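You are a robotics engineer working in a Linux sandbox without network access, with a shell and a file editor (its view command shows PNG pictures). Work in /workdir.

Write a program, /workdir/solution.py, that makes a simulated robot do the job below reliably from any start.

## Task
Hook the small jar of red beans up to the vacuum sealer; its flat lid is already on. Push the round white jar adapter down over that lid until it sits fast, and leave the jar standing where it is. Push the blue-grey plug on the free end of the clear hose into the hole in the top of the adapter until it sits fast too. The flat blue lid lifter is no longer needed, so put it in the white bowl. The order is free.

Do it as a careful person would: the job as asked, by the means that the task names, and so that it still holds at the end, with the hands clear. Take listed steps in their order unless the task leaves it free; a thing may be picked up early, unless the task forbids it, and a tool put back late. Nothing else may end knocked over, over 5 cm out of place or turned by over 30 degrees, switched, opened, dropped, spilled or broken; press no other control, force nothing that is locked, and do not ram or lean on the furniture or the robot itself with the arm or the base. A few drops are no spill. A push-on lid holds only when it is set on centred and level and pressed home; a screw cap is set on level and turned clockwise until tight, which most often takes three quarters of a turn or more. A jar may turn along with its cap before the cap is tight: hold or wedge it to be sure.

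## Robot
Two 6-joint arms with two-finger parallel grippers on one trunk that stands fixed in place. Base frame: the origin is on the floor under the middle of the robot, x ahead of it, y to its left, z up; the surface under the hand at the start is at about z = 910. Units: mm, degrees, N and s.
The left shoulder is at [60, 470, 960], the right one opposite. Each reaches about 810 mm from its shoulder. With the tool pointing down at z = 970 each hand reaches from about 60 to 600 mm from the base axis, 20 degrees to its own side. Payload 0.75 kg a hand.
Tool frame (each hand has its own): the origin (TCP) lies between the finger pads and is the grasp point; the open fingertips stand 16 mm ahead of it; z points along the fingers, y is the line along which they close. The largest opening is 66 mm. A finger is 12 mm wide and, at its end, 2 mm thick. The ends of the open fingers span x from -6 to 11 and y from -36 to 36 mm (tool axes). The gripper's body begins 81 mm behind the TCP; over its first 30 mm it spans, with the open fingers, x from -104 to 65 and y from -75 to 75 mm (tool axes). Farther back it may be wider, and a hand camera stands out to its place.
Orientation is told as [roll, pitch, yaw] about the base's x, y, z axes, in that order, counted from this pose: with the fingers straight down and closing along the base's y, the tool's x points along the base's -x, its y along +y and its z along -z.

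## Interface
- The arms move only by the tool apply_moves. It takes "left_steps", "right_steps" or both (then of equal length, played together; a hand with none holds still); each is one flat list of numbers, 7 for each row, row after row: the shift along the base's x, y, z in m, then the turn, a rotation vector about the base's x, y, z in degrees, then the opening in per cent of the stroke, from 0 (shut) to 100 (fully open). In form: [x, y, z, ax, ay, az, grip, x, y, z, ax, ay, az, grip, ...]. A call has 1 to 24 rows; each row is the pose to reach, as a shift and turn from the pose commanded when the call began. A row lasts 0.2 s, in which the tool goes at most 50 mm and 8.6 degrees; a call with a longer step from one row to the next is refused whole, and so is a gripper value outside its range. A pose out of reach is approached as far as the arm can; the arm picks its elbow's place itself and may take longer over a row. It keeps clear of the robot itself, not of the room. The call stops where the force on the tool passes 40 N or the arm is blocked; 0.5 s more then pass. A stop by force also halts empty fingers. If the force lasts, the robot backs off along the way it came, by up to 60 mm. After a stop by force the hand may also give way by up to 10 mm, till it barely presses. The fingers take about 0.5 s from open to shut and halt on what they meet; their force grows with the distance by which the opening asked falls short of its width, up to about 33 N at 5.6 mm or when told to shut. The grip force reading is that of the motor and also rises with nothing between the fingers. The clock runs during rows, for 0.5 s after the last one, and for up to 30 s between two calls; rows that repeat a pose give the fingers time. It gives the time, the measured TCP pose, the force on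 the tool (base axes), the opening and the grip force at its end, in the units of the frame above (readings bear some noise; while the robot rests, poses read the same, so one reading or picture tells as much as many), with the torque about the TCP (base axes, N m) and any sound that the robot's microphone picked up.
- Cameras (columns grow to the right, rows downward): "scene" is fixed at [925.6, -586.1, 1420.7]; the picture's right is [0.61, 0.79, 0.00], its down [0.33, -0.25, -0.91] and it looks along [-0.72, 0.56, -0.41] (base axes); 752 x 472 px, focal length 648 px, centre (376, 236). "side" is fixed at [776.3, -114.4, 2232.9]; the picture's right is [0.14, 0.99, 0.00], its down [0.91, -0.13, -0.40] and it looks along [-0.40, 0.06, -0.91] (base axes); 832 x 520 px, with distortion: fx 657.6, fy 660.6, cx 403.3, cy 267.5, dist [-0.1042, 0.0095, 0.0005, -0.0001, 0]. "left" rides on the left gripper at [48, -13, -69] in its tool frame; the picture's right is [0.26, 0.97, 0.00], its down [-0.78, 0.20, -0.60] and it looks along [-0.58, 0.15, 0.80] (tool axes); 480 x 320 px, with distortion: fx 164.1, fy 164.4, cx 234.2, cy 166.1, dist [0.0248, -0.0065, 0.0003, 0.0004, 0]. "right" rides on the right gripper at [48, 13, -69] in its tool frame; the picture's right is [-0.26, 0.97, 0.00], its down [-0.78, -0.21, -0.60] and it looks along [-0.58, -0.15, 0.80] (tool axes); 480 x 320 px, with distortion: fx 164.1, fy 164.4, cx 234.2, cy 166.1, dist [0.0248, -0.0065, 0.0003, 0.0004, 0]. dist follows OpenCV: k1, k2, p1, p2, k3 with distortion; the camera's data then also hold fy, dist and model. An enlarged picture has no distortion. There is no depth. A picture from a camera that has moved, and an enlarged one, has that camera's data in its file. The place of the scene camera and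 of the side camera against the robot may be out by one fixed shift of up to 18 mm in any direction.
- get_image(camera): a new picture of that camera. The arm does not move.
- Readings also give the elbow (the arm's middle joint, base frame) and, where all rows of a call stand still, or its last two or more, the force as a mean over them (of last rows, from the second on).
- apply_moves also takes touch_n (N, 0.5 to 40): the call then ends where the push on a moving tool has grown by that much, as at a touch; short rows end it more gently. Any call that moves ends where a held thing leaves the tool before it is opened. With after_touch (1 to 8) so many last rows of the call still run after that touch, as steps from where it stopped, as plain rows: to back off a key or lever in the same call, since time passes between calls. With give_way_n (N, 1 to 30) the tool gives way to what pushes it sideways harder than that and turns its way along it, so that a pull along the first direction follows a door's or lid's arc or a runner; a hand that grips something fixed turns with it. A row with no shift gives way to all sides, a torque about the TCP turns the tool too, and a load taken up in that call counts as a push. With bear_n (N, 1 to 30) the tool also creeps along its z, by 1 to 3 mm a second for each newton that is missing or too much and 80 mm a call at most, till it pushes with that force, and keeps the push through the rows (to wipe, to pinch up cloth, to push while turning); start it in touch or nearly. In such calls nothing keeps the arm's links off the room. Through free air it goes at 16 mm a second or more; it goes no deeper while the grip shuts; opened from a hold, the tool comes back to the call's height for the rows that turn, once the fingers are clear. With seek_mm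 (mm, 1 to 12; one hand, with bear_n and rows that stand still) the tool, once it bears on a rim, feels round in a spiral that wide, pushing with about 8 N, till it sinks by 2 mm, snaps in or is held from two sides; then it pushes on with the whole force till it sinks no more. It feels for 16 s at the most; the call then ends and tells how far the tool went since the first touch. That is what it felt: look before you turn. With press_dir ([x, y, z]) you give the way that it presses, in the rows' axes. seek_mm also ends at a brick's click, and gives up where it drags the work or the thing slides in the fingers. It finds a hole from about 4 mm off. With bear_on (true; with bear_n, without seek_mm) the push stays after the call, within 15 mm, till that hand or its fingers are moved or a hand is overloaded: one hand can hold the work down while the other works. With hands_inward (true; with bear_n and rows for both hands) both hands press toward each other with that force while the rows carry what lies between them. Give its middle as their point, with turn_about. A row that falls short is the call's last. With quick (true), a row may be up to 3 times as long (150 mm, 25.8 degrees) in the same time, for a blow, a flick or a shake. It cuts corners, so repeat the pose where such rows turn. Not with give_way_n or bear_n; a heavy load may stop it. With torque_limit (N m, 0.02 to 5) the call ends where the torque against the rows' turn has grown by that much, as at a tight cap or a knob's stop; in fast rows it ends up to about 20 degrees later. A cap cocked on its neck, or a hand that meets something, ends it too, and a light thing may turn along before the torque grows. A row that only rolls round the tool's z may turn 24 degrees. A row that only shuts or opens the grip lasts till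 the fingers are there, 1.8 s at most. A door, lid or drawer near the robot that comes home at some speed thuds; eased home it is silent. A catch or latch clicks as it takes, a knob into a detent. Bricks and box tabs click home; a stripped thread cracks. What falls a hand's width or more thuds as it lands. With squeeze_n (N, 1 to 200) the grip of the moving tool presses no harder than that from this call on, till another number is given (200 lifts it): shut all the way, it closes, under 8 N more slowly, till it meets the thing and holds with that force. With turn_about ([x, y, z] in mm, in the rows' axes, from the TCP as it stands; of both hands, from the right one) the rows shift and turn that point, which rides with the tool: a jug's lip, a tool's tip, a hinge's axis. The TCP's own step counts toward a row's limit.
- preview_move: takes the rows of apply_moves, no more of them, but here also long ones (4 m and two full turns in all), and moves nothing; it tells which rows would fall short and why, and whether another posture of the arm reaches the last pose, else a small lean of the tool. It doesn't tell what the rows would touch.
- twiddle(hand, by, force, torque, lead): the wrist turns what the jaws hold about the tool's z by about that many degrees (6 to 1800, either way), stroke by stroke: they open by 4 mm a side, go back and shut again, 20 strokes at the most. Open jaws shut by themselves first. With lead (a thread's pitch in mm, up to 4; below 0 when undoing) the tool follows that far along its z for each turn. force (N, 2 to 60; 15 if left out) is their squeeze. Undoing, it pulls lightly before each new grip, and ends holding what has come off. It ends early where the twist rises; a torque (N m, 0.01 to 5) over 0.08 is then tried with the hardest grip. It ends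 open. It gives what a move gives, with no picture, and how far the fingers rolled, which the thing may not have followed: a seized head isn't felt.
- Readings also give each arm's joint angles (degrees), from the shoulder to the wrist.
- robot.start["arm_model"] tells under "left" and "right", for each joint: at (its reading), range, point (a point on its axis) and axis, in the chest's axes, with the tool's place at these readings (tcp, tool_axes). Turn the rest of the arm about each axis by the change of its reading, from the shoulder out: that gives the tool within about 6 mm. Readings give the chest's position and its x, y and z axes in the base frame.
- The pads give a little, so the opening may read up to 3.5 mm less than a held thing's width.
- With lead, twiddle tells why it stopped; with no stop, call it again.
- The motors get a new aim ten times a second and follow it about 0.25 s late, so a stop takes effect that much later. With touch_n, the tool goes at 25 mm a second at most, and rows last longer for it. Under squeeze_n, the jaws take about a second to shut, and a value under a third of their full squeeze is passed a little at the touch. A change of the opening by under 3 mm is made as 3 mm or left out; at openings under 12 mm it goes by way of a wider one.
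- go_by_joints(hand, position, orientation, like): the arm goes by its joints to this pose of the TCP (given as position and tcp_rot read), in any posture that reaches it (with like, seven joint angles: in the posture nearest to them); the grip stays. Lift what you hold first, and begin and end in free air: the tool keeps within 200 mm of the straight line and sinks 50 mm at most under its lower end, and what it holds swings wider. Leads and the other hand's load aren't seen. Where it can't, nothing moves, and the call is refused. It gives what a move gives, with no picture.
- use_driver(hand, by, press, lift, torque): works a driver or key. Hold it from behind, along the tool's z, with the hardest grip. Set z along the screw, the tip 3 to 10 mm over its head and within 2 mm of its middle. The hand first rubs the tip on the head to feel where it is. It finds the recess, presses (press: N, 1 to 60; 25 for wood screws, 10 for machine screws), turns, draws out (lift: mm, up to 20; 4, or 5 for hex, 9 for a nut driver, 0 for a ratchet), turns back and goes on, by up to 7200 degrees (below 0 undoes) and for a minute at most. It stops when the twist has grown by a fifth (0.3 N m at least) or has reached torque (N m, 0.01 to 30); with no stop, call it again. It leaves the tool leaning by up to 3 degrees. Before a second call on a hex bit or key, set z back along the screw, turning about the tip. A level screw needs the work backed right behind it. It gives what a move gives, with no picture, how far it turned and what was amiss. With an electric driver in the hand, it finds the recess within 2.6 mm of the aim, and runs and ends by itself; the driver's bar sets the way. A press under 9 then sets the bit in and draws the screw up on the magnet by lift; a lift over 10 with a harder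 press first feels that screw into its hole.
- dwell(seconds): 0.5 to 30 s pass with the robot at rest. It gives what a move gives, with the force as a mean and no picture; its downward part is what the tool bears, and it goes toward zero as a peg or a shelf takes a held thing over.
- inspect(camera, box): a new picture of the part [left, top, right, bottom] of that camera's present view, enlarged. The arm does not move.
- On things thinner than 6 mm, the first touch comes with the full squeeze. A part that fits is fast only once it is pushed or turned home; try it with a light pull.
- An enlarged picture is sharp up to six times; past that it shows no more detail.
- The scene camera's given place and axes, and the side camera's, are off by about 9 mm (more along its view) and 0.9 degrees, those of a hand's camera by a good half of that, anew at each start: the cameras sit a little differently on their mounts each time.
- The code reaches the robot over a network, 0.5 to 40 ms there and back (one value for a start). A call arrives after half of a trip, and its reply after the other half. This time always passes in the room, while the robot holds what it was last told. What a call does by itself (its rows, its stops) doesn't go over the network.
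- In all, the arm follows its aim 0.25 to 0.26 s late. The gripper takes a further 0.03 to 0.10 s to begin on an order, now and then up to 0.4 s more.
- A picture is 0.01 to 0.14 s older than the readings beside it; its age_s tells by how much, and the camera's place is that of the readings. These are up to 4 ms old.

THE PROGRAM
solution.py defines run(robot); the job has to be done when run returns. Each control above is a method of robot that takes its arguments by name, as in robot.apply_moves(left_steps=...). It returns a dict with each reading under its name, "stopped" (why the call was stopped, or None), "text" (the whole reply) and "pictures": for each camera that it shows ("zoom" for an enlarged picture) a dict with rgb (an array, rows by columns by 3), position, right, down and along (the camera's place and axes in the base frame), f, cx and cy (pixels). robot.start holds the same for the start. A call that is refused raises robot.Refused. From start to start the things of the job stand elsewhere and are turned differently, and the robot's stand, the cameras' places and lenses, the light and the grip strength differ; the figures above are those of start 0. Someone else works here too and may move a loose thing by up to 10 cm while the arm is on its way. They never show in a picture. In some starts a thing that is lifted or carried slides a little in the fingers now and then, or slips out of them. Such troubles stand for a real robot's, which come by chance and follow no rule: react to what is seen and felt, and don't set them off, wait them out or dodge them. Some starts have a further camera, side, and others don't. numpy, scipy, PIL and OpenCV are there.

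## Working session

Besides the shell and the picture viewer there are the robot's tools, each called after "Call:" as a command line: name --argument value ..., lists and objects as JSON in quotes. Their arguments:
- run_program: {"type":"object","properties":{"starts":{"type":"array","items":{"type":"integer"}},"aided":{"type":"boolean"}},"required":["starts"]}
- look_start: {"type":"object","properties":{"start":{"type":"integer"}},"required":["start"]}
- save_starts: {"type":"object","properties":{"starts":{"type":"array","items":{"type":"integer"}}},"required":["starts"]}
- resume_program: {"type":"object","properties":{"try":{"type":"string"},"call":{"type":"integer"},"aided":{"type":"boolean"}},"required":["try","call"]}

Start 0 reads:
time_s: 0.0
left_position: [304.6, 181.6, 1165.3]
left_tcp_rot: [0.4, 0.3, 0.0]
left_ft_force: [0.7, -0.1, -0.4]
left_wrist_torque: [0.03, 0.02, -0.03]
left_opening: 66.0
left_finger_force: 0.3
left_joint angles: [49.7, 8.6, 0.0, 58.3, 0.0, 113.6, 49.6]
left_elbow: [127.0, 391.0, 1247.9]
right_position: [300.6, -469.9, 1158.2]
right_tcp_rot: [0.0, 0.4, 0.0]
right_ft_force: [-0.4, -0.8, 0.2]
right_wrist_torque: [0.02, -0.03, -0.01]
right_opening: 66.0
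right_finger_force: 0.0
right_joint angles: [0.0, -19.2, 0.0, 90.7, 0.0, 108.9, 0.0]
right_elbow: [16.9, -469.9, 1263.0]
chest position: [0.1, -0.0, 960.0]
chest axes: [[1.0, 0.0, 0.0], [0.0, 1.0, 0.0], [0.0, 0.0, 1.0]]
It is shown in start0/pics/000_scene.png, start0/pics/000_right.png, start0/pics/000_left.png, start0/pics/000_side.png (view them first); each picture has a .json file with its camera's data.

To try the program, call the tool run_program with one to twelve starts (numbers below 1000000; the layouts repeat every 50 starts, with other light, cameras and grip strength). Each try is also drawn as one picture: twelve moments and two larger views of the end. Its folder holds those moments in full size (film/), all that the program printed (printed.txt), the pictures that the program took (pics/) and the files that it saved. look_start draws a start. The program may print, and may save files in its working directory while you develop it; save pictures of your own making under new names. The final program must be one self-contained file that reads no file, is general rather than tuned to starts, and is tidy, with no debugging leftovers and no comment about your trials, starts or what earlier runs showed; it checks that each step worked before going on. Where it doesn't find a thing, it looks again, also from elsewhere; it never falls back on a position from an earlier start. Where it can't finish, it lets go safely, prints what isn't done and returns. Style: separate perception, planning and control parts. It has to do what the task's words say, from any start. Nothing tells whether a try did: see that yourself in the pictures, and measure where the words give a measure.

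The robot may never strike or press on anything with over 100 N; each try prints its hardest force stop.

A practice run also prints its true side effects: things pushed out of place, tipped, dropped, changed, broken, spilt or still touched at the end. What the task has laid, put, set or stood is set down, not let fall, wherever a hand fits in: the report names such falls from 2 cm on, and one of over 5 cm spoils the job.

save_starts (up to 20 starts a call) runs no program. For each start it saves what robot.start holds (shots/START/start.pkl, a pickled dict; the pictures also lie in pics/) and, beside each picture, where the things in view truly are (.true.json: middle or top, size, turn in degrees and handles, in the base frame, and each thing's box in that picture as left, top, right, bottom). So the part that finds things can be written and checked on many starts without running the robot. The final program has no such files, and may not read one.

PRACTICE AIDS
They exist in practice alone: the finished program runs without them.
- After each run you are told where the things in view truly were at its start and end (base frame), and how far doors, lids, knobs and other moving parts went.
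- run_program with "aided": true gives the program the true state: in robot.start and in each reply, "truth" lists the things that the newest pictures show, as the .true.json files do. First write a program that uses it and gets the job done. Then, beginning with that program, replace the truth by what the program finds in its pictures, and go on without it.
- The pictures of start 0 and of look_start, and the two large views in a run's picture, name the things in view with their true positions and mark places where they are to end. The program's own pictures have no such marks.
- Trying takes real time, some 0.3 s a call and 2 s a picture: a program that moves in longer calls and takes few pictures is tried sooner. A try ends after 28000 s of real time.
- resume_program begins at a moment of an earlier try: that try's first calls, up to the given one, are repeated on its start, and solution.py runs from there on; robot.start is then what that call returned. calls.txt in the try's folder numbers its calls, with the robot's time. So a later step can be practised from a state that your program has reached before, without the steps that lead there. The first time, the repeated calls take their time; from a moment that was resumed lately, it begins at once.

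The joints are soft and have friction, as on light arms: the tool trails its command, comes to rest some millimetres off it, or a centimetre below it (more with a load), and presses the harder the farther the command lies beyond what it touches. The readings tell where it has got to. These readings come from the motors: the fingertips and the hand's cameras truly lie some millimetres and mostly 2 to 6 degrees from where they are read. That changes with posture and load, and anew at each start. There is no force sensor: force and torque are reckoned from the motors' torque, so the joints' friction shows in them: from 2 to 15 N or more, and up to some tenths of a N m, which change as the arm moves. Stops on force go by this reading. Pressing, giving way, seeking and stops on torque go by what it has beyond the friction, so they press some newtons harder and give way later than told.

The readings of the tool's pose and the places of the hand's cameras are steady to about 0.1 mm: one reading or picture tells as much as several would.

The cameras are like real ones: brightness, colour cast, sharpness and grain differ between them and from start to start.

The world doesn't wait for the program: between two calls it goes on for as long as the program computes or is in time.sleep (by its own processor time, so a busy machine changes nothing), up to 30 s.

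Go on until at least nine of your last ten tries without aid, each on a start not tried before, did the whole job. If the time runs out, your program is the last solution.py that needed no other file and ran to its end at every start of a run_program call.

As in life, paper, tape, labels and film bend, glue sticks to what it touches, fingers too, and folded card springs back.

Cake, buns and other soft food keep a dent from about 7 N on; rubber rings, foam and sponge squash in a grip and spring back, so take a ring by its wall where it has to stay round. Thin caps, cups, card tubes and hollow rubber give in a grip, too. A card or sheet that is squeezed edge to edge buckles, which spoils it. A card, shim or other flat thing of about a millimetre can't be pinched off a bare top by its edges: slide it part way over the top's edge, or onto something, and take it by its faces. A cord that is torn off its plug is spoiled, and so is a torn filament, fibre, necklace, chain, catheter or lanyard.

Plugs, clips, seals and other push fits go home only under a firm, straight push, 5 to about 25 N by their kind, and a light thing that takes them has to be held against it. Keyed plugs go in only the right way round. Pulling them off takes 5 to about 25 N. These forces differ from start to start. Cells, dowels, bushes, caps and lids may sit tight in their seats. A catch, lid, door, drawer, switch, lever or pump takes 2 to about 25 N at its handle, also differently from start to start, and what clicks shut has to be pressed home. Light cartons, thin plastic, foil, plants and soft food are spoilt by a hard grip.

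```bash
cd /workdir; ls -laR . | head -50; cat start0/pics/*.json; nproc; free -g; python3 -c "import cv2, scipy, numpy; print(cv2.__version__, scipy.__version__, numpy.__version__)"
```

```text
.:
total 16
drwxr-xr-x  4 agent agent 4096 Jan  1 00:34 .
drwxr-xr-x 22 root  root  4096 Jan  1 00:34 ..
drwxr-xr-x  2 agent agent 4096 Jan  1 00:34 pics
drwxr-xr-x  3 agent agent 4096 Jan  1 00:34 start0

./pics:
total 8
drwxr-xr-x 2 agent agent 4096 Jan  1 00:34 .
drwxr-xr-x 4 agent agent 4096 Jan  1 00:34 ..

./start0:
total 12
drwxr-xr-x 3 agent agent 4096 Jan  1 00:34 .
drwxr-xr-x 4 agent agent 4096 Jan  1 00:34 ..
drwxr-xr-x 2 agent agent 4096 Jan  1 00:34 pics

./start0/pics:
total 1348
drwxr-xr-x 2 agent agent   4096 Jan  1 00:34 .
drwxr-xr-x 3 agent agent   4096 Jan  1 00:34 ..
-rw-r--r-- 1 agent agent    273 Jan  1  1970 000_left.json
-rw-r--r-- 1 agent agent 200691 Jan  1  1970 000_left.png
-rw-r--r-- 1 agent agent    274 Jan  1  1970 000_right.json
-rw-r--r-- 1 agent agent 196805 Jan  1  1970 000_right.png
-rw-r--r-- 1 agent agent    196 Jan  1  1970 000_scene.json
-rw-r--r-- 1 agent agent 422174 Jan  1  1970 000_scene.png
-rw-r--r-- 1 agent agent    272 Jan  1  1970 000_side.json
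-rw-r--r-- 1 agent agent 528288 Jan  1  1970 000_side.png
{"position": [257.6, 168.9, 1235.9], "right": [-0.2547, 0.967, 0.0097], "down": [0.7793, 0.1992, 0.5942], "along": [0.5726, 0.1589, -0.8043], "f": 164.1, "cx": 234.2, "cy": 166.1, "fy": 164.4, "dist": [0.0248, -0.0065, 0.0003, 0.0004, 0], "model": "radial", "age_s": 0.046}{"position": [252.8, -457.2, 1229.0], "right": [0.2568, 0.9665, -0.0007], "down": [0.78, -0.2068, 0.5907], "along": [0.5707, -0.1523, -0.807], "f": 164.1, "cx": 234.2, "cy": 166.1, "fy": 164.4, "dist": [0.0248, -0.0065, 0.0003, 0.0004, 0], "model": "radial", "age_s": 0.042}{"position": [925.6, -586.1, 1420.7], "right": [0.6103, 0.7922, 0.0], "down": [0.3252, -0.2505, -0.9118], "along": [-0.7224, 0.5565, -0.4106], "f": 648.4, "cx": 376.0, "cy": 236.0, "age_s": 0.112}{"position": [776.3, -114.4, 2232.9], "right": [0.1412, 0.99, 0.0], "down": [0.9058, -0.1292, -0.4036], "along": [-0.3996, 0.057, -0.9149], "f": 657.6, "cx": 403.3, "cy": 267.5, "fy": 660.6, "dist": [-0.1042, 0.0095, 0.0005, -0.0001, 0], "model": "radial", "age_s": 0.108}2
               total        used        free      shared  buff/cache   available
Mem:               3           0           3           0           0           3
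Swap:              0           0           0
4.12.0 1.16.1 2.3.5
```

View /workdir/start0/pics/000_scene.png

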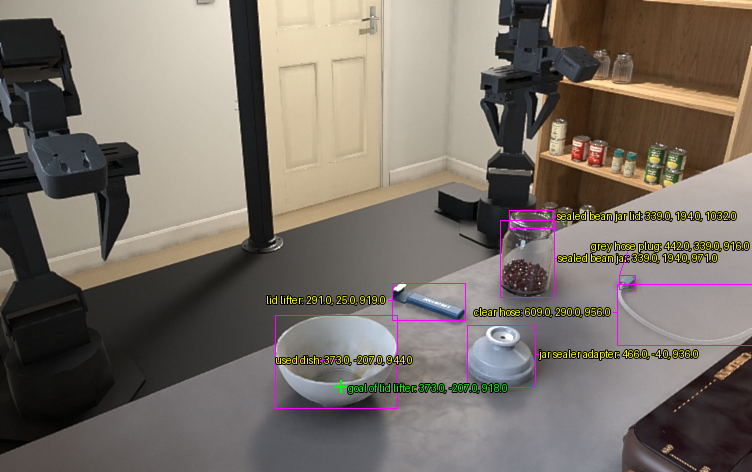

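View /workdir/start0/pics/000_side.png

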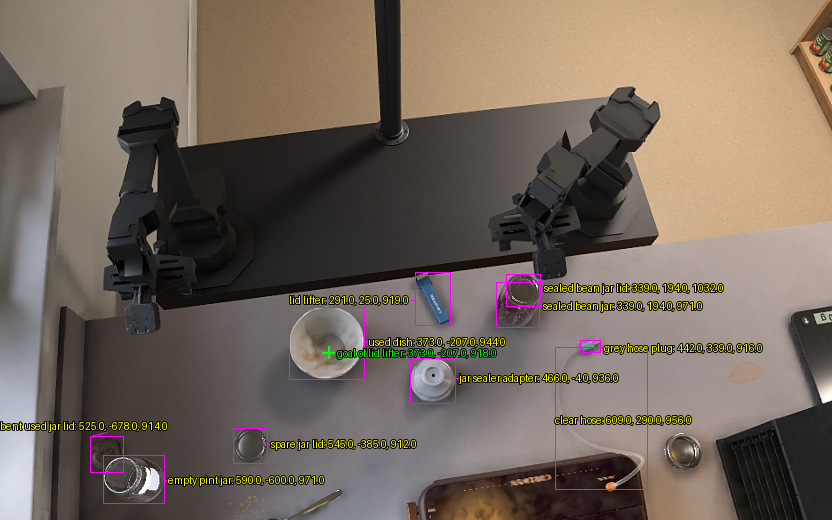

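View /workdir/start0/pics/000_left.png

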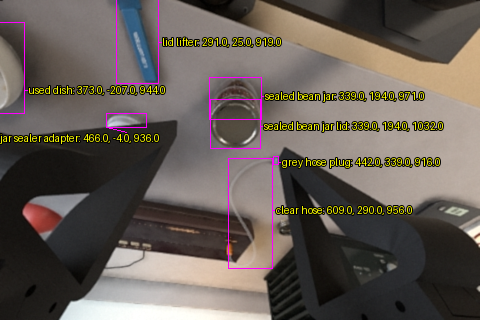

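View /workdir/start0/pics/000_right.png

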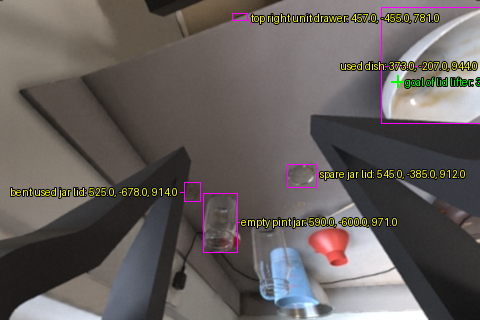

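Call:
save_starts --starts '[0,1,2,3,4,5,6,7,8,9,10,11,12,13,14,15,16,17,18,19]'

```text
shots/0: start.pkl, pics/000_scene.true.json, pics/000_right.true.json, pics/000_left.true.json, pics/000_side.true.json
shots/1: start.pkl, pics/000_scene.true.json, pics/000_right.true.json, pics/000_left.true.json, pics/000_side.true.json
shots/2: start.pkl, pics/000_scene.true.json, pics/000_right.true.json, pics/000_left.true.json, pics/000_side.true.json
shots/3: start.pkl, pics/000_scene.true.json, pics/000_right.true.json, pics/000_left.true.json, pics/000_side.true.json
shots/4: start.pkl, pics/000_scene.true.json, pics/000_right.true.json, pics/000_left.true.json, pics/000_side.true.json
shots/5: start.pkl, pics/000_scene.true.json, pics/000_right.true.json, pics/000_left.true.json, pics/000_side.true.json
shots/6: start.pkl, pics/000_scene.true.json, pics/000_right.true.json, pics/000_left.true.json, pics/000_side.true.json
shots/7: start.pkl, pics/000_scene.true.json, pics/000_right.true.json, pics/000_left.true.json, pics/000_side.true.json
shots/8: start.pkl, pics/000_scene.true.json, pics/000_right.true.json, pics/000_left.true.json, pics/000_side.true.json
shots/9: start.pkl, pics/000_scene.true.json, pics/000_right.true.json, pics/000_left.true.json, pics/000_side.true.json
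shots/10: start.pkl, pics/000_scene.true.json, pics/000_right.true.json, pics/000_left.true.json, pics/000_side.true.json
shots/11: start.pkl, pics/000_scene.true.json, pics/000_right.true.json, pics/000_left.true.json, pics/000_side.true.json
shots/12: start.pkl, pics/000_scene.true.json, pics/000_right.true.json, pics/000_left.true.json, pics/000_side.true.json
shots/13: start.pkl, pics/000_scene.true.json, pics/000_right.true.json, pics/000_left.true.json, pics/000_side.true.json
shots/14: start.pkl, pics/000_scene.true.json, pics/000_right.true.json, pics/000_left.true.json, pics/000_side.true.json
shots/15: start.pkl, pics/000_scene.true.json, pics/000_right.true.json, pics/000_left.true.json, pics/000_side.true.json
shots/16: start.pkl, pics/000_scene.true.json, pics/000_right.true.json, pics/000_left.true.json, pics/000_side.true.json
shots/17: start.pkl, pics/000_scene.true.json, pics/000_right.true.json, pics/000_left.true.json, pics/000_side.true.json
shots/18: start.pkl, pics/000_scene.true.json, pics/000_right.true.json, pics/000_left.true.json, pics/000_side.true.json
shots/19: start.pkl, pics/000_scene.true.json, pics/000_right.true.json, pics/000_left.true.json, pics/000_side.true.json
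```

Call:
save_starts --starts '[20,21,22,23,24,25,26,27,28,29,30,31,32,33,34,35,36,37,38,39]'

```text
shots/20: start.pkl, pics/000_scene.true.json, pics/000_right.true.json, pics/000_left.true.json, pics/000_side.true.json
shots/21: start.pkl, pics/000_scene.true.json, pics/000_right.true.json, pics/000_left.true.json, pics/000_side.true.json
shots/22: start.pkl, pics/000_scene.true.json, pics/000_right.true.json, pics/000_left.true.json, pics/000_side.true.json
shots/23: start.pkl, pics/000_scene.true.json, pics/000_right.true.json, pics/000_left.true.json, pics/000_side.true.json
shots/24: start.pkl, pics/000_scene.true.json, pics/000_right.true.json, pics/000_left.true.json, pics/000_side.true.json
shots/25: start.pkl, pics/000_scene.true.json, pics/000_right.true.json, pics/000_left.true.json, pics/000_side.true.json
shots/26: start.pkl, pics/000_scene.true.json, pics/000_right.true.json, pics/000_left.true.json, pics/000_side.true.json
shots/27: start.pkl, pics/000_scene.true.json, pics/000_right.true.json, pics/000_left.true.json, pics/000_side.true.json
shots/28: start.pkl, pics/000_scene.true.json, pics/000_right.true.json, pics/000_left.true.json, pics/000_side.true.json
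shots/29: start.pkl, pics/000_scene.true.json, pics/000_right.true.json, pics/000_left.true.json, pics/000_side.true.json
shots/30: start.pkl, pics/000_scene.true.json, pics/000_right.true.json, pics/000_left.true.json, pics/000_side.true.json
shots/31: start.pkl, pics/000_scene.true.json, pics/000_right.true.json, pics/000_left.true.json, pics/000_side.true.json
shots/32: start.pkl, pics/000_scene.true.json, pics/000_right.true.json, pics/000_left.true.json, pics/000_side.true.json
shots/33: start.pkl, pics/000_scene.true.json, pics/000_right.true.json, pics/000_left.true.json, pics/000_side.true.json
shots/34: start.pkl, pics/000_scene.true.json, pics/000_right.true.json, pics/000_left.true.json, pics/000_side.true.json
shots/35: start.pkl, pics/000_scene.true.json, pics/000_right.true.json, pics/000_left.true.json, pics/000_side.true.json
shots/36: start.pkl, pics/000_scene.true.json, pics/000_right.true.json, pics/000_left.true.json, pics/000_side.true.json
shots/37: start.pkl, pics/000_scene.true.json, pics/000_right.true.json, pics/000_left.true.json, pics/000_side.true.json
shots/38: start.pkl, pics/000_scene.true.json, pics/000_right.true.json, pics/000_left.true.json, pics/000_side.true.json
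shots/39: start.pkl, pics/000_scene.true.json, pics/000_right.true.json, pics/000_left.true.json, pics/000_side.true.json
```

```bash
cd /workdir; ls shots/0 shots/0/pics; cat shots/0/pics/000_side.true.json; echo; python3 -c "
import pickle
d=pickle.load(open('shots/0/start.pkl','rb'))
for k,v in d.items():
    if k=='pictures':
        for c,p in v.items(): print(c,{a:(b if a!='rgb' else b.shape) for a,b in p.items()})
    else: print(k,repr(v))
"; pip list 2>/dev/null
```

```text
shots/0:
pics
start.pkl

shots/0/pics:
000_left.json
000_left.png
000_left.true.json
000_right.json
000_right.png
000_right.true.json
000_scene.json
000_scene.png
000_scene.true.json
000_side.json
000_side.png
000_side.true.json
{"time_s": 0.0, "things": [{"name": "sealed bean jar", "centre": [339.0, 194.0, 971.0], "size": [81.0, 81.0, 122.0], "yaw": 20.0, "tilt": 0, "foot_top_z": [910.0, 1032.0], "box": [496, 282, 539, 327]}, {"name": "jar sealer adapter", "centre": [466.0, -4.0, 936.0], "size": [90.0, 90.0, 52.0], "yaw": -3.0, "tilt": 0, "foot_top_z": [910.0, 962.0], "box": [410, 358, 455, 403]}, {"name": "lid lifter", "centre": [291.0, 25.0, 919.0], "size": [118.0, 32.0, 18.0], "yaw": -163.0, "tilt": 0, "foot_top_z": [910.0, 928.0], "box": [415, 272, 450, 325]}, {"name": "used dish", "top": [373.0, -207.0, 918.0], "size": [54.0, 54.0], "yaw": 115.0}, {"name": "sealed bean jar lid", "centre": [339.0, 194.0, 1032.0], "size": [68.0, 68.0, 3.0], "yaw": -49.0, "tilt": 0, "foot_top_z": [1030.0, 1034.0], "box": [506, 274, 540, 306]}, {"name": "grey hose plug", "centre": [442.0, 339.0, 916.0], "size": [12.0, 17.0, 39.0], "yaw": -78.0, "tilt": 90, "foot_top_z": [910.0, 922.0], "box": [580, 340, 600, 352]}, {"name": "used dish", "centre": [373.0, -207.0, 944.0], "size": [150.0, 148.0, 68.0], "yaw":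 115.0, "tilt": 0, "foot_top_z": [910.0, 978.0], "box": [289, 307, 364, 379]}, {"name": "spare jar lid", "centre": [545.0, -385.0, 912.0], "size": [68.0, 68.0, 3.0], "yaw": -50.0, "tilt": 0, "foot_top_z": [910.0, 913.0], "box": [233, 428, 267, 463]}, {"name": "empty pint jar", "centre": [590.0, -600.0, 971.0], "size": [81.0, 81.0, 122.0], "yaw": -80.0, "tilt": 0, "foot_top_z": [910.0, 1032.0], "box": [103, 455, 164, 503]}, {"name": "clear hose", "centre": [609.0, 290.0, 956.0], "corners": [[730.0, 284.0, 1016.0], [696.0, 345.0, 1026.0], [444.0, 322.0, 915.0], [469.0, 275.0, 914.0]], "top_z": 1042.0, "box": [555, 347, 647, 489]}, {"name": "bent used jar lid", "centre": [525.0, -678.0, 914.0], "size": [68.0, 68.0, 9.0], "yaw": 110.0, "tilt": 0, "foot_top_z": [910.0, 919.0], "box": [90, 436, 123, 472]}, {"name": "top right unit drawer", "centre": [457.0, -455.0, 781.0], "handles": [[226.0, -455.0, 798.0]], "moves": "slides", "axis": [-1.0, 0.0, 0.0], "now": 0.0, "shut_open": [0.0, 475.0]}]}
stopped None
text 'time_s: 0.0\nleft_position: [304.6, 181.6, 1165.3]\nleft_tcp_rot: [0.4, 0.3, 0.0]\nleft_ft_force: [0.7, -0.1, -0.4]\nleft_wrist_torque: [0.03, 0.02, -0.03]\nleft_opening: 66.0\nleft_finger_force: 0.3\nleft_joint angles: [49.7, 8.6, 0.0, 58.3, 0.0, 113.6, 49.6]\nleft_elbow: [127.0, 391.0, 1247.9]\nright_position: [300.6, -469.9, 1158.2]\nright_tcp_rot: [0.0, 0.4, 0.0]\nright_ft_force: [-0.4, -0.8, 0.2]\nright_wrist_torque: [0.02, -0.03, -0.01]\nright_opening: 66.0\nright_finger_force: 0.0\nright_joint angles: [0.0, -19.2, 0.0, 90.7, 0.0, 108.9, 0.0]\nright_elbow: [16.9, -469.9, 1263.0]\nchest position: [0.1, -0.0, 960.0]\nchest axes: [[1.0, 0.0, 0.0], [0.0, 1.0, 0.0], [0.0, 0.0, 1.0]]'
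time_s 0.0
left_position [304.6, 181.6, 1165.3]
left_tcp_rot [0.4, 0.3, 0.0]
left_ft_force [0.7, -0.1, -0.4]
left_wrist_torque [0.03, 0.02, -0.03]
left_opening 66.0
left_finger_force 0.3
left_joint angles [49.7, 8.6, 0.0, 58.3, 0.0, 113.6, 49.6]
left_elbow [127.0, 391.0, 1247.9]
right_position [300.6, -469.9, 1158.2]
right_tcp_rot [0.0, 0.4, 0.0]
right_ft_force [-0.4, -0.8, 0.2]
right_wrist_torque [0.02, -0.03, -0.01]
right_opening 66.0
right_finger_force 0.0
right_joint angles [0.0, -19.2, 0.0, 90.7, 0.0, 108.9, 0.0]
right_elbow [16.9, -469.9, 1263.0]
chest position [0.1, -0.0, 960.0]
chest axes [[1.0, 0.0, 0.0], [0.0, 1.0, 0.0], [0.0, 0.0, 1.0]]
scene {'position': array([ 925.6, -586.1, 1420.7]), 'right': array([0.6103, 0.7922, 0.    ]), 'down': array([ 0.3252, -0.2505, -0.9118]), 'along': array([-0.7224,  0.5565, -0.4106]), 'f': 648.4, 'cx': 376.0, 'cy': 236.0, 'age_s': 0.112, 'rgb': (472, 752, 3)}
right {'position': array([ 252.8, -457.2, 1229. ]), 'right': array([ 2.568e-01,  9.665e-01, -7.000e-04]), 'down': array([ 0.78  , -0.2068,  0.5907]), 'along': array([ 0.5707, -0.1523, -0.807 ]), 'f': 164.1, 'cx': 234.2, 'cy': 166.1, 'fy': 164.4, 'dist': array([ 0.0248, -0.0065,  0.0003,  0.0004,  0.    ]), 'model': 'radial', 'age_s': 0.042, 'rgb': (320, 480, 3)}
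left {'position': array([ 257.6,  168.9, 1235.9]), 'right': array([-0.2547,  0.967 ,  0.0097]), 'down': array([0.7793, 0.1992, 0.5942]), 'along': array([ 0.5726,  0.1589, -0.8043]), 'f': 164.1, 'cx': 234.2, 'cy': 166.1, 'fy': 164.4, 'dist': array([ 0.0248, -0.0065,  0.0003,  0.0004,  0.    ]), 'model': 'radial', 'age_s': 0.046, 'rgb': (320, 480, 3)}
side {'position': array([ 776.3, -114.4, 2232.9]), 'right': array([0.1412, 0.99  , 0.    ]), 'down': array([ 0.9058, -0.1292, -0.4036]), 'along': array([-0.3996,  0.057 , -0.9149]), 'f': 657.6, 'cx': 403.3, 'cy': 267.5, 'fy': 660.6, 'dist': array([-1.042e-01,  9.500e-03,  5.000e-04, -1.000e-04,  0.000e+00]), 'model': 'radial', 'age_s': 0.108, 'rgb': (520, 832, 3)}
arm_model {'left': {'at': [49.73, 8.65, 0.0, 58.32, -0.03, 113.59, 49.62], 'range': [[-175.0, 175.0], [-104.0, 70.0], [0.0, 0.0], [2.0, 178.0], [-175.0, 175.0], [-105.0, 126.0], [-175.0, 175.0]], 'point': [[60.0, 470.0, -48.0], [60.0, 470.0, 0.0], [60.0, 470.0, 0.0], [127.2, 390.7, 287.6], [246.2, 250.2, 365.9], [305.7, 180.0, 405.0], [305.1, 180.8, 300.3]], 'axis': [[0.0, 0.0, -1.0], [0.763, 0.6465, 0.0], [0.0, 0.0, 0.0], [0.763, 0.6465, 0.0], [-0.5949, 0.7022, -0.3912], [0.7628, 0.6466, 0.0005], [0.0059, -0.0078, 1.0]], 'slides': [False, False, False, False, False, False, False], 'tcp': [304.6, 181.6, 205.3], 'tool_axes': [[-1.0, 0.0007, 0.0051], [0.0008, 1.0, 0.0078], [-0.0051, 0.0078, -1.0]]}, 'right': {'at': [0.0, -19.22, 0.0, 90.74, 0.04, 108.93, -0.01], 'range': [[-175.0, 175.0], [-104.0, 70.0], [0.0, 0.0], [2.0, 178.0], [-175.0, 175.0], [-105.0, 126.0], [-175.0, 175.0]], 'point': [[60.0, -470.0, -48.1], [60.0, -470.0, 0.0], [60.0, -470.0, 0.0], [17.5, -470.0, 302.9], [207.1, -470.0, 366.3], [302.0, -470.0, 398.0], [301.2, -469.9, 293.2]], 'axis': [[0.0, 0.0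, 1.0], [0.0, 1.0, 0.0], [0.0, 0.0, 0.0], [0.0, 1.0, 0.0], [0.9484, 0.0, 0.317], [-0.0003, 1.0, 0.0007], [-0.0077, 0.0007, -1.0]], 'slides': [False, False, False, False, False, False, False], 'tcp': [300.5, -469.9, 198.3], 'tool_axes': [[-1.0, 0.0004, 0.0069], [0.0004, 1.0, 0.0007], [-0.0069, 0.0007, -1.0]]}}
```

Call:
save_starts --starts '[40,41,42,43,44,45,46,47,48,49]'

```text
shots/40: start.pkl, pics/000_scene.true.json, pics/000_right.true.json, pics/000_left.true.json, pics/000_side.true.json
shots/41: start.pkl, pics/000_scene.true.json, pics/000_right.true.json, pics/000_left.true.json, pics/000_side.true.json
shots/42: start.pkl, pics/000_scene.true.json, pics/000_right.true.json, pics/000_left.true.json, pics/000_side.true.json
shots/43: start.pkl, pics/000_scene.true.json, pics/000_right.true.json, pics/000_left.true.json, pics/000_side.true.json
shots/44: start.pkl, pics/000_scene.true.json, pics/000_right.true.json, pics/000_left.true.json, pics/000_side.true.json
shots/45: start.pkl, pics/000_scene.true.json, pics/000_right.true.json, pics/000_left.true.json, pics/000_side.true.json
shots/46: start.pkl, pics/000_scene.true.json, pics/000_right.true.json, pics/000_left.true.json, pics/000_side.true.json
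shots/47: start.pkl, pics/000_scene.true.json, pics/000_right.true.json, pics/000_left.true.json, pics/000_side.true.json
shots/48: start.pkl, pics/000_scene.true.json, pics/000_right.true.json, pics/000_left.true.json, pics/000_side.true.json
shots/49: start.pkl, pics/000_scene.true.json, pics/000_right.true.json, pics/000_left.true.json, pics/000_side.true.json
```

```bash
cd /workdir; mkdir -p tools view; cat > tools/overview.py <<'E'
import pickle,json,glob,os,sys,numpy as np,cv2
for s in range(50):
    if not os.path.exists(f'shots/{s}'): continue
    d=pickle.load(open(f'shots/{s}/start.pkl','rb'))
    T={}
    vis={}
    for f in glob.glob(f'shots/{s}/pics/*.true.json'):
        cam=f.split('_')[-1].split('.')[0]
        for t in json.load(open(f))['things']:
            if 'centre' in t:
                T[t['name']]=t; vis.setdefault(t['name'],[]).append(cam[:2])
    def g(n):
        t=T.get(n)
        if not t: return '---'
        return '%4d %4d %4d y%4d %s'%(*t['centre'],t.get('yaw',0),''.join(c[0] if c!='si' else 'D' for c in sorted(vis[n])))
    print(s,'side' in d['pictures'],'| jar',g('sealed bean jar'),'| ad',g('jar sealer adapter'),'| plug',g('grey hose plug'),'| lift',g('lid lifter'),'| bowl',g('used dish'))
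E
python3 tools/overview.py
```

```text
0 True | jar  339  194  971 y  20 lrsD | ad  466   -4  936 y  -3 lrsD | plug  442  339  916 y -78 lrsD | lift  291   25  919 y-163 lrsD | bowl  373 -207  944 y 115 lrsD
1 True | jar  376  244  971 y -54 lrsD | ad  470   20  936 y -70 lrsD | plug  442  339  916 y -78 lrsD | lift  322  106  919 y -64 lrsD | bowl  326 -285  944 y  34 lrsD
2 True | jar  320  208  971 y -43 lrsD | ad  463    1  936 y  -1 lrsD | plug  442  339  916 y -78 lrsD | lift  367   -4  919 y-111 lrsD | bowl  307 -168  944 y -78 lrsD
3 True | jar  424  199  971 y-118 lrsD | ad  430    9  936 y 173 lrsD | plug  492  289  916 y -78 lrsD | lift  417  -91  919 y   8 lrsD | bowl  407 -236  944 y 166 lrsD
4 True | jar  482  137  971 y  36 lrsD | ad  451  -66  936 y -25 lrsD | plug  442  289  916 y -78 lrsD | lift  352 -124  919 y -78 lrsD | bowl  401 -316  944 y -73 lrsD
5 True | jar  375  210  971 y -28 lrsD | ad  370   73  936 y -85 lrsD | plug  442  339  916 y -78 lrsD | lift  264  -21  919 y  94 lrsD | bowl  483 -141  944 y 147 lrsD
6 True | jar  316   62  971 y-122 lrsD | ad  477  -65  936 y -67 lrsD | plug  442  239  916 y -78 lrsD | lift  275  -87  919 y -61 lrsD | bowl  320 -292  944 y  -8 lrsD
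7 True | jar  375  125  971 y -86 lrsD | ad  400  -16  936 y  11 lrsD | plug  442  239  916 y -78 lrsD | lift  259  -57  919 y  94 lrsD | bowl  454 -280  944 y 150 lrsD
8 True | jar  302   95  971 y  20 lrsD | ad  467  -47  936 y -58 lrsD | plug  442  289  916 y -78 lrsD | lift  307  -14  919 y-149 lrsD | bowl  426 -238  944 y 132 lrsD
9 True | jar  407  135  971 y 107 lrsD | ad  487   -6  936 y-118 lrsD | plug  442  239  916 y -78 lrsD | lift  325  -96  919 y  78 lrsD | bowl  467 -312  944 y -97 lrsD
10 True | jar  381  115  971 y-161 lrsD | ad  521   29  936 y -14 lrsD | plug  492  289  916 y -78 lrsD | lift  352 -108  919 y   6 lrsD | bowl  462 -257  944 y  90 lrsD
11 True | jar  388  136  971 y -20 lrsD | ad  518   84  936 y-166 lrsD | plug  492  289  916 y -78 lrsD | lift  363   17  919 y  13 lrsD | bowl  407 -258  944 y -28 lrsD
12 True | jar  426  143  971 y -53 lrsD | ad  598 -123  936 y-179 lrsD | plug  542  239  916 y -78 lrsD | lift  421   -9  919 y -71 lrsD | bowl  462 -275  944 y-100 lrsD
13 True | jar  547  276  971 y-105 lrsD | ad  501  148  936 y -84 lrsD | plug --- | lift  303  120  919 y -78 lrsD | bowl  511 -150  944 y-111 lrsD
14 True | jar  310   61  971 y 144 lrsD | ad  495 -103  936 y 101 lrsD | plug  442  239  916 y -78 lrsD | lift  272 -194  919 y 116 lrsD | bowl  390 -364  944 y-160 lrsD
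15 True | jar  316  201  971 y 115 lrsD | ad  447  134  936 y -21 lrsD | plug  442  389  916 y -78 lrsD | lift  317   80  919 y -40 lrsD | bowl  372 -139  944 y-120 lrsD
16 True | jar  381   70  971 y -86 lrsD | ad  437  -52  936 y 157 lrsD | plug  442  239  916 y -78 lrsD | lift  258  -12  919 y  92 lrsD | bowl  313 -282  944 y 159 lrsD
17 True | jar  427  203  971 y -96 lrsD | ad  525   39  936 y-174 lrsD | plug  492  289  916 y -78 lrsD | lift  412  -28  919 y-108 lrsD | bowl  424 -221  944 y 120 lrsD
18 True | jar  311  128  971 y  65 lrsD | ad  469   -2  936 y-136 lrsD | plug  442  239  916 y -78 lrsD | lift  279 -135  919 y  12 lrsD | bowl  397 -315  944 y   7 lrsD
19 True | jar  393  193  971 y   3 lrsD | ad  412   37  936 y  77 lrsD | plug  492  289  916 y -78 lrsD | lift  467  -90  919 y-169 lrsD | bowl  474 -261  944 y -28 lrsD
20 True | jar  331   63  971 y-145 lrsD | ad  342 -104  936 y 155 lrsD | plug  442  139  916 y -78 lrsD | lift  275 -321  919 y-160 lrsD | bowl  496 -335  944 y  15 lrsD
21 True | jar  446  169  971 y 170 lrsD | ad  461   24  936 y  72 lrsD | plug  442  289  916 y -78 lrsD | lift  332   -8  919 y-139 lrsD | bowl  313 -281  944 y -54 lrsD
22 True | jar  355   42  971 y -73 lrsD | ad  497   45  936 y 161 lrsD | plug  442  289  916 y -78 lrsD | lift  463  -86  919 y 161 lrsD | bowl  303 -263  944 y-153 lrsD
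23 True | jar  325   98  971 y  20 lrsD | ad  465  121  936 y -28 lrsD | plug  442  339  916 y -78 lrsD | lift  321  -46  919 y 172 lrsD | bowl  354 -192  944 y-127 lrsD
24 True | jar  333  158  971 y-120 lrsD | ad  399  -85  936 y-138 lrsD | plug  442  289  916 y -78 lrsD | lift  319   52  919 y  18 lrsD | bowl  327 -271  944 y -16 lrsD
25 True | jar  329   37  971 y  22 lrsD | ad  462   55  936 y -98 lrsD | plug  442  239  916 y -78 lrsD | lift  302  -95  919 y-148 lrsD | bowl  321 -268  944 y 131 lrsD
26 True | jar  400    4  971 y-106 lrsD | ad  484 -134  936 y 178 lrsD | plug  442  239  916 y -78 lrsD | lift  308   -4  919 y -89 lrsD | bowl  307 -356  944 y -24 lrsD
27 True | jar  338  191  971 y  18 lrsD | ad  443   61  936 y-165 lrsD | plug  442  389  916 y -78 lrsD | lift  283 -104  919 y  86 lrsD | bowl  468 -119  944 y-141 lrsD
28 True | jar  378  246  971 y  -7 lrsD | ad  497   51  936 y -95 lrsD | plug  442  339  916 y -78 lrsD | lift  388   25  919 y 104 lrsD | bowl  470 -221  944 y  27 lrsD
29 True | jar  428  178  971 y  89 lrsD | ad  400   -1  936 y   9 lrsD | plug  492  289  916 y -78 lrsD | lift  336 -162  919 y-147 lrsD | bowl  436 -338  944 y-163 lrsD
30 True | jar  320  273  971 y 101 lrsD | ad  500    6  936 y-104 lrsD | plug  442  389  916 y -78 lrsD | lift  277   30  919 y -42 lrsD | bowl  385 -198  944 y  52 lrsD
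31 True | jar  375  202  971 y -18 lrsD | ad  367   71  936 y   9 lrsD | plug  442  339  916 y -78 lrsD | lift  434  -36  919 y 163 lrsD | bowl  440 -229  944 y -34 lrsD
32 True | jar  307  182  971 y  40 lrsD | ad  492  -58  936 y 170 lrsD | plug  442  289  916 y -78 lrsD | lift  291   10  919 y  89 lrsD | bowl  375 -237  944 y-157 lrsD
33 True | jar  399  273  971 y-124 lrsD | ad  483  -42  936 y  -1 lrsD | plug  492  289  916 y -78 lrsD | lift  353    8  919 y-113 lrsD | bowl  524 -301  944 y   3 lrsD
34 True | jar  364  258  971 y-105 lrsD | ad  475   28  936 y -13 lrsD | plug  442  339  916 y -78 lrsD | lift  339   18  919 y  52 lrsD | bowl  339 -186  944 y 143 lrsD
35 True | jar  481  130  971 y   7 lrsD | ad  497   -7  936 y 176 lrsD | plug  442  289  916 y -78 lrsD | lift  260   47  919 y  95 lrsD | bowl  466 -233  944 y  23 lrsD
36 True | jar  500  241  971 y  78 lrsD | ad  485  119  936 y-114 lrsD | plug  442  339  916 y -84 lrsD | lift  366   83  919 y-115 lrsD | bowl  336 -140  944 y  94 lrsD
37 True | jar  401  199  971 y -76 lrsD | ad  417   82  936 y  97 lrsD | plug  442  339  916 y -78 lrsD | lift  295  121  919 y -92 lrsD | bowl  413 -224  944 y-111 lrsD
38 True | jar  317  152  971 y 121 lrsD | ad  497   14  936 y -71 lrsD | plug  442  339  916 y -78 lrsD | lift  365    5  919 y 180 lrsD | bowl  461 -233  944 y  98 lrsD
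39 True | jar  372  193  971 y  33 lrsD | ad  440  -12  936 y 171 lrsD | plug  442  339  916 y -78 lrsD | lift  333   48  919 y 112 lrsD | bowl  380 -243  944 y-105 lrsD
40 True | jar  451   88  971 y  35 lrsD | ad  430 -110  936 y-105 lrsD | plug  442  239  916 y -78 lrsD | lift  273   -8  919 y  14 lrsD | bowl  486 -303  944 y -85 lrsD
41 True | jar  476  257  971 y 150 lrsD | ad  484   57  936 y -54 lrsD | plug  442  389  916 y -78 lrsD | lift  284   52  919 y 171 lrsD | bowl  425 -151  944 y  39 lrsD
42 True | jar  455  176  971 y   2 lrsD | ad  498   60  936 y -77 lrsD | plug  442  339  916 y -78 lrsD | lift  378   43  919 y -94 lrsD | bowl  380 -222  944 y 140 lrsD
43 True | jar  371  316  971 y   6 lrsD | ad  490  155  936 y -39 lrsD | plug  442  339  916 y -78 lrsD | lift  337   95  919 y  25 lrsD | bowl  318 -277  944 y  70 lrsD
44 True | jar  421  181  971 y -14 lrsD | ad  497  -53  936 y  73 lrsD | plug  442  289  916 y -78 lrsD | lift  343   38  919 y -89 lrsD | bowl  306 -211  944 y 132 lrsD
45 True | jar  320  109  971 y-140 lrsD | ad  456   96  936 y  87 lrsD | plug  442  339  916 y -78 lrsD | lift  289   12  919 y  -3 lrsD | bowl  472 -126  944 y  84 lrsD
46 True | jar  411  184  971 y-171 lrsD | ad  541   91  936 y 177 lrsD | plug  492  289  916 y -78 lrsD | lift  448  -22  919 y-175 lrsD | bowl  471 -220  944 y  99 lrsD
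47 True | jar  410  168  971 y  -9 lrsD | ad  432  -16  936 y 103 lrsD | plug  442  339  916 y -78 lrsD | lift  294   -4  919 y -78 lrsD | bowl  311 -182  944 y-173 lrsD
48 True | jar  398   62  971 y-118 lrsD | ad  504  -68  936 y 127 lrsD | plug  492  189  916 y -78 lrsD | lift  339  -83  919 y-167 lrsD | bowl  441 -293  944 y  97 lrsD
49 True | jar  463   67  971 y  13 lrsD | ad  499  -60  936 y 141 lrsD | plug  442  239  916 y -78 lrsD | lift  287   14  919 y-127 lrsD | bowl  441 -279  944 y 128 lrsD
```

```bash
cd /workdir; cat > tools/mont.py <<'E'
import pickle,sys,numpy as np,cv2
cam=sys.argv[1]; ss=[int(a) for a in sys.argv[4:]]; cols=int(sys.argv[2]); sc=float(sys.argv[3])
ims=[]
for s in ss:
    d=pickle.load(open(f'shots/{s}/start.pkl','rb'))
    im=cv2.resize(d['pictures'][cam]['rgb'][...,::-1],None,fx=sc,fy=sc,interpolation=cv2.INTER_AREA).copy()
    cv2.putText(im,str(s),(5,20),0,0.7,(0,255,255),2); ims.append(im)
h=max(i.shape[0] for i in ims);w=max(i.shape[1] for i in ims)
rows=(len(ims)+cols-1)//cols
M=np.zeros((rows*h,cols*w,3),np.uint8)
for k,i in enumerate(ims): M[k//cols*h:k//cols*h+i.shape[0],k%cols*w:k%cols*w+i.shape[1]]=i
cv2.imwrite('view/m.png',M)
E
python3 tools/mont.py scene 3 0.8 1 2 3 4 5 6 12 13 20 33 43 48; cp view/m.png view/m1.png; python3 tools/mont.py side 3 0.75 1 2 3 4 5 6 12 13 20 33 43 48
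python3 -c "
import pickle,numpy as np
for s in range(0,50):
    d=pickle.load(open(f'shots/{s}/start.pkl','rb'))
    P=d['pictures']
    print(s,d['left_position'],d['right_position'],[ (c,P[c]['rgb'].shape[:2],round(P[c]['f'])) for c in ('scene','side','left')],P['scene']['position'],P['side']['position'])
"; python3 -m pip list 2>/dev/null
```

```text
0 [304.6, 181.6, 1165.3] [300.6, -469.9, 1158.2] [('scene', (472, 752), 648), ('side', (520, 832), 658), ('left', (320, 480), 164)] [ 925.6 -586.1 1420.7] [ 776.3 -114.4 2232.9]
1 [289.2, 206.1, 1165.6] [300.2, -470.4, 1158.7] [('scene', (472, 752), 648), ('side', (520, 832), 590), ('left', (320, 480), 164)] [ 991.2 -541.8 1336.1] [ 448.3 -250.9 1945.8]
2 [301.9, 186.4, 1165.2] [300.2, -469.9, 1158.4] [('scene', (472, 752), 648), ('side', (520, 832), 658), ('left', (320, 480), 164)] [-349.8  478.6 1356.7] [ 380.2  -87.7 1980. ]
3 [302.9, 184.8, 1165.0] [300.4, -469.8, 1158.4] [('scene', (472, 752), 641), ('side', (520, 832), 602), ('left', (320, 480), 164)] [1129.7   14.5 1375.8] [ 551.7    7.6 1929.8]
4 [275.2, 92.1, 1164.2] [275.1, -93.1, 1164.6] [('scene', (472, 752), 624), ('side', (520, 832), 466), ('left', (320, 480), 164)] [1007.3 -434.4 1335.7] [ 325.2  125.4 1910.1]
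5 [275.6, 223.2, 1165.1] [299.9, -469.8, 1158.3] [('scene', (472, 752), 648), ('side', (520, 832), 658), ('left', (320, 480), 164)] [-381.2  405.3 1257.3] [  74.2 -136.4 1934.8]
6 [267.4, 113.7, 1164.7] [254.5, -138.5, 1165.2] [('scene', (472, 752), 641), ('side', (520, 832), 592), ('left', (320, 480), 164)] [ 961.4 -327.5 1394.2] [ 430.4  -34.2 1879.3]
7 [254.6, 139.0, 1165.0] [300.9, -469.9, 1158.0] [('scene', (472, 752), 595), ('side', (520, 832), 581), ('left', (320, 480), 164)] [ 842.3 -700.9 1307.8] [ 310.6 -223.6 1922.9]
8 [255.7, 137.1, 1164.9] [271.9, -102.1, 1164.1] [('scene', (472, 752), 648), ('side', (520, 832), 638), ('left', (320, 480), 164)] [1009.6  340.8 1245.9] [ 565.9   31.3 1868.6]
9 [275.1, 94.0, 1163.7] [271.7, -102.7, 1163.9] [('scene', (472, 752), 540), ('side', (520, 832), 658), ('left', (320, 480), 164)] [ 818.  -671.7 1304.4] [ 394.   209.9 2233.5]
10 [306.0, 179.2, 1164.5] [300.7, -470.5, 1158.4] [('scene', (472, 752), 648), ('side', (520, 832), 621), ('left', (320, 480), 164)] [ 923.7 -643.1 1397.3] [ 123.3 -169.2 1920.4]
11 [303.2, 183.5, 1164.7] [275.5, -92.7, 1163.7] [('scene', (472, 752), 540), ('side', (520, 832), 555), ('left', (320, 480), 164)] [ 588.3 -737.5 1296.5] [ 380.8 -176.3 1883.8]
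12 [264.7, 119.2, 1164.1] [269.3, -108.1, 1163.7] [('scene', (472, 752), 545), ('side', (520, 832), 558), ('left', (320, 480), 164)] [ 797.5 -624.1 1408.3] [ 625.8   68.2 1844. ]
13 [185.1, 707.9, 1159.1] [300.4, -470.2, 1158.3] [('scene', (472, 752), 648), ('side', (520, 832), 658), ('left', (320, 480), 164)] [ 387.6 1123.4 1416.2] [  89.6  -68.3 2100. ]
14 [278.5, 83.8, 1164.0] [283.0, -213.4, 1164.8] [('scene', (472, 752), 628), ('side', (520, 832), 584), ('left', (320, 480), 164)] [1048.4 -391.4 1290.3] [ 585.7 -125.2 1895.8]
15 [305.7, 286.5, 1165.7] [300.5, -469.9, 1158.5] [('scene', (472, 752), 588), ('side', (520, 832), 658), ('left', (320, 480), 164)] [1098.1 -362.3 1324.3] [ 402.  -189.4 1987.4]
16 [270.3, 106.7, 1165.0] [258.9, -131.1, 1164.1] [('scene', (472, 752), 627), ('side', (520, 832), 645), ('left', (320, 480), 164)] [-264.  -560.6 1254.9] [ 521.9  -64.9 1845.2]
17 [259.1, 131.9, 1164.7] [273.9, -95.6, 1164.5] [('scene', (472, 752), 619), ('side', (520, 832), 658), ('left', (320, 480), 164)] [ 992.6 -366.1 1394.7] [ 648.1  -62.  1837.4]
18 [256.0, 137.1, 1164.9] [274.4, -96.3, 1163.5] [('scene', (472, 752), 591), ('side', (520, 832), 658), ('left', (320, 480), 164)] [1019.1 -361.2 1249.2] [ 421.9 -357.7 2212.5]
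19 [304.5, 182.2, 1165.2] [300.6, -469.8, 1157.9] [('scene', (472, 752), 624), ('side', (520, 832), 566), ('left', (320, 480), 164)] [1165.3 -193.1 1265.6] [ 381.9 -377.7 1912.5]
20 [300.3, 470.2, 1160.8] [288.4, -205.9, 1165.8] [('scene', (472, 752), 523), ('side', (520, 832), 658), ('left', (320, 480), 164)] [ 727.7 -759.1 1306.5] [ 486.2  381.4 1965.3]
21 [259.9, 129.9, 1165.0] [300.7, -469.9, 1158.0] [('scene', (472, 752), 636), ('side', (520, 832), 658), ('left', (320, 480), 164)] [1041.7 -441.6 1299.9] [ 248.6 -481.7 2246.5]
22 [269.5, 108.7, 1164.3] [277.5, -85.0, 1163.9] [('scene', (472, 752), 648), ('side', (520, 832), 658), ('left', (320, 480), 164)] [1059.1  208.1 1284.9] [ 558.9 -276.9 2203.9]
23 [287.8, 207.0, 1165.4] [300.6, -469.8, 1158.5] [('scene', (472, 752), 598), ('side', (520, 832), 611), ('left', (320, 480), 164)] [1130.1 -119.3 1351.6] [ 640.7 -123.2 1905.8]
24 [260.5, 128.9, 1164.7] [273.9, -95.7, 1164.4] [('scene', (472, 752), 544), ('side', (520, 832), 599), ('left', (320, 480), 164)] [ 530.8 -722.4 1321.3] [ 564.6   36.  1840.9]
25 [259.2, 131.3, 1185.0] [276.3, -88.5, 1164.6] [('scene', (472, 752), 598), ('side', (520, 832), 522), ('left', (320, 480), 164)] [ 936.3 -425.8 1239. ] [ 482.5   77.1 1848.4]
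26 [272.1, 102.7, 1164.9] [256.8, -134.5, 1165.2] [('scene', (472, 752), 569), ('side', (520, 832), 649), ('left', (320, 480), 164)] [ 698.1 -695.1 1409.3] [ 571.2 -158.3 1870.5]
27 [301.7, 186.7, 1164.9] [300.4, -470.0, 1157.8] [('scene', (472, 752), 648), ('side', (520, 832), 618), ('left', (320, 480), 164)] [1047.6  393.9 1315.5] [ 558.1 -102.9 1963.9]
28 [290.5, 203.3, 1165.1] [300.6, -470.3, 1158.3] [('scene', (472, 752), 620), ('side', (520, 832), 529), ('left', (320, 480), 164)] [1058.2 -381.  1452.1] [ 316.5 -128.8 1965.8]
29 [273.3, 98.3, 1164.8] [276.3, -88.7, 1163.9] [('scene', (472, 752), 632), ('side', (520, 832), 486), ('left', (320, 480), 164)] [ 391.9  769.1 1303.3] [ 388.1 -137.9 1937.8]
30 [314.3, 276.7, 1166.0] [300.7, -469.9, 1158.0] [('scene', (472, 752), 648), ('side', (520, 832), 588), ('left', (320, 480), 164)] [1035.1  453.7 1248.8] [ 529.4 -183.2 1960.9]
31 [279.4, 218.4, 1164.5] [300.4, -470.1, 1158.4] [('scene', (472, 752), 646), ('side', (520, 832), 621), ('left', (320, 480), 164)] [1011.5 -526.1 1314.7] [  36.5 -254.4 1912.6]
32 [264.5, 120.9, 1165.0] [300.7, -469.7, 1158.3] [('scene', (472, 752), 615), ('side', (520, 832), 622), ('left', (320, 480), 164)] [ 930.4  381.5 1416.4] [  32.    -5.4 1909.3]
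33 [299.8, 189.5, 1164.1] [274.4, -94.9, 1164.5] [('scene', (472, 752), 532), ('side', (520, 832), 493), ('left', (320, 480), 164)] [ 974.6 -561.3 1263.6] [ 353.9  101.  1959.4]
34 [314.1, 276.9, 1165.9] [300.5, -470.0, 1158.2] [('scene', (472, 752), 601), ('side', (520, 832), 615), ('left', (320, 480), 164)] [1092.6 -285.8 1409.7] [ 633.6  -54.7 1914.4]
35 [291.0, 201.6, 1165.3] [300.4, -469.8, 1158.5] [('scene', (472, 752), 648), ('side', (520, 832), 637), ('left', (320, 480), 164)] [1112.3  103.5 1417.8] [ 567.7 -162.1 1913.3]
36 [313.8, 276.5, 1165.7] [300.7, -470.2, 1157.9] [('scene', (472, 752), 601), ('side', (520, 832), 658), ('left', (320, 480), 164)] [1112.4 -201.9 1424.4] [ 422.2  -34.1 1967.6]
37 [295.0, 197.1, 1165.4] [300.5, -470.7, 1158.1] [('scene', (472, 752), 624), ('side', (520, 832), 602), ('left', (320, 480), 164)] [1056.9 -439.6 1338.2] [ 466.8 -210.1 1949.8]
38 [257.1, 136.2, 1164.7] [277.9, -84.8, 1163.8] [('scene', (472, 752), 549), ('side', (520, 832), 491), ('left', (320, 480), 164)] [1001.3 -387.6 1240.3] [ 272.6  -12.2 1930.4]
39 [281.2, 216.7, 1165.1] [300.8, -470.0, 1158.3] [('scene', (472, 752), 648), ('side', (520, 832), 621), ('left', (320, 480), 164)] [1015.9 -543.  1262.9] [ 524.5 -164.8 1945.6]
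40 [274.7, 94.5, 1164.3] [253.7, -140.4, 1165.2] [('scene', (472, 752), 557), ('side', (520, 832), 658), ('left', (320, 480), 164)] [1011.8 -473.9 1276.8] [ 720.  -228.2 2196.6]
41 [292.6, 200.4, 1165.4] [300.4, -470.0, 1158.2] [('scene', (472, 752), 648), ('side', (520, 832), 601), ('left', (320, 480), 164)] [-343.9  446.1 1260.9] [ 319.  -377.3 1917.2]
42 [304.1, 182.8, 1164.5] [277.9, -83.6, 1163.6] [('scene', (472, 752), 591), ('side', (520, 832), 658), ('left', (320, 480), 164)] [ 879.5 -546.2 1273.5] [ 638.2  -17.4 1864.1]
43 [281.2, 310.6, 1165.7] [301.0, -470.2, 1158.2] [('scene', (472, 752), 606), ('side', (520, 832), 597), ('left', (320, 480), 164)] [1067.6 -382.3 1331.8] [ 545.9   29.8 1926.2]
44 [308.4, 175.2, 1164.8] [300.6, -470.1, 1158.2] [('scene', (472, 752), 632), ('side', (520, 832), 633), ('left', (320, 480), 164)] [1041.1 -397.5 1382.9] [ 548.6 -269.8 1898.9]
45 [285.7, 209.2, 1165.3] [300.6, -470.4, 1158.3] [('scene', (472, 752), 613), ('side', (520, 832), 618), ('left', (320, 480), 164)] [1035.9 -437.5 1364.3] [ 539.2  -49.5 1947. ]
46 [276.6, 222.2, 1165.2] [300.5, -469.8, 1158.4] [('scene', (472, 752), 648), ('side', (520, 832), 601), ('left', (320, 480), 164)] [ 941.  -633.2 1412.4] [ 490.1 -130.5 1941.9]
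47 [254.9, 139.7, 1164.6] [300.2, -470.0, 1158.0] [('scene', (472, 752), 634), ('side', (520, 832), 488), ('left', (320, 480), 164)] [ 979.3 -509.  1388.4] [ 302.9  156.8 1959.7]
48 [264.8, 119.0, 1164.2] [259.2, -130.1, 1164.7] [('scene', (472, 752), 600), ('side', (520, 832), 551), ('left', (320, 480), 164)] [ 970.2 -454.5 1356.8] [ 575.  -197.8 1838.7]
49 [257.8, 134.0, 1185.8] [255.6, -137.0, 1164.6] [('scene', (472, 752), 601), ('side', (520, 832), 658), ('left', (320, 480), 164)] [1044.1 -394.4 1287.6] [ 542.8  111.9 1859.2]
```

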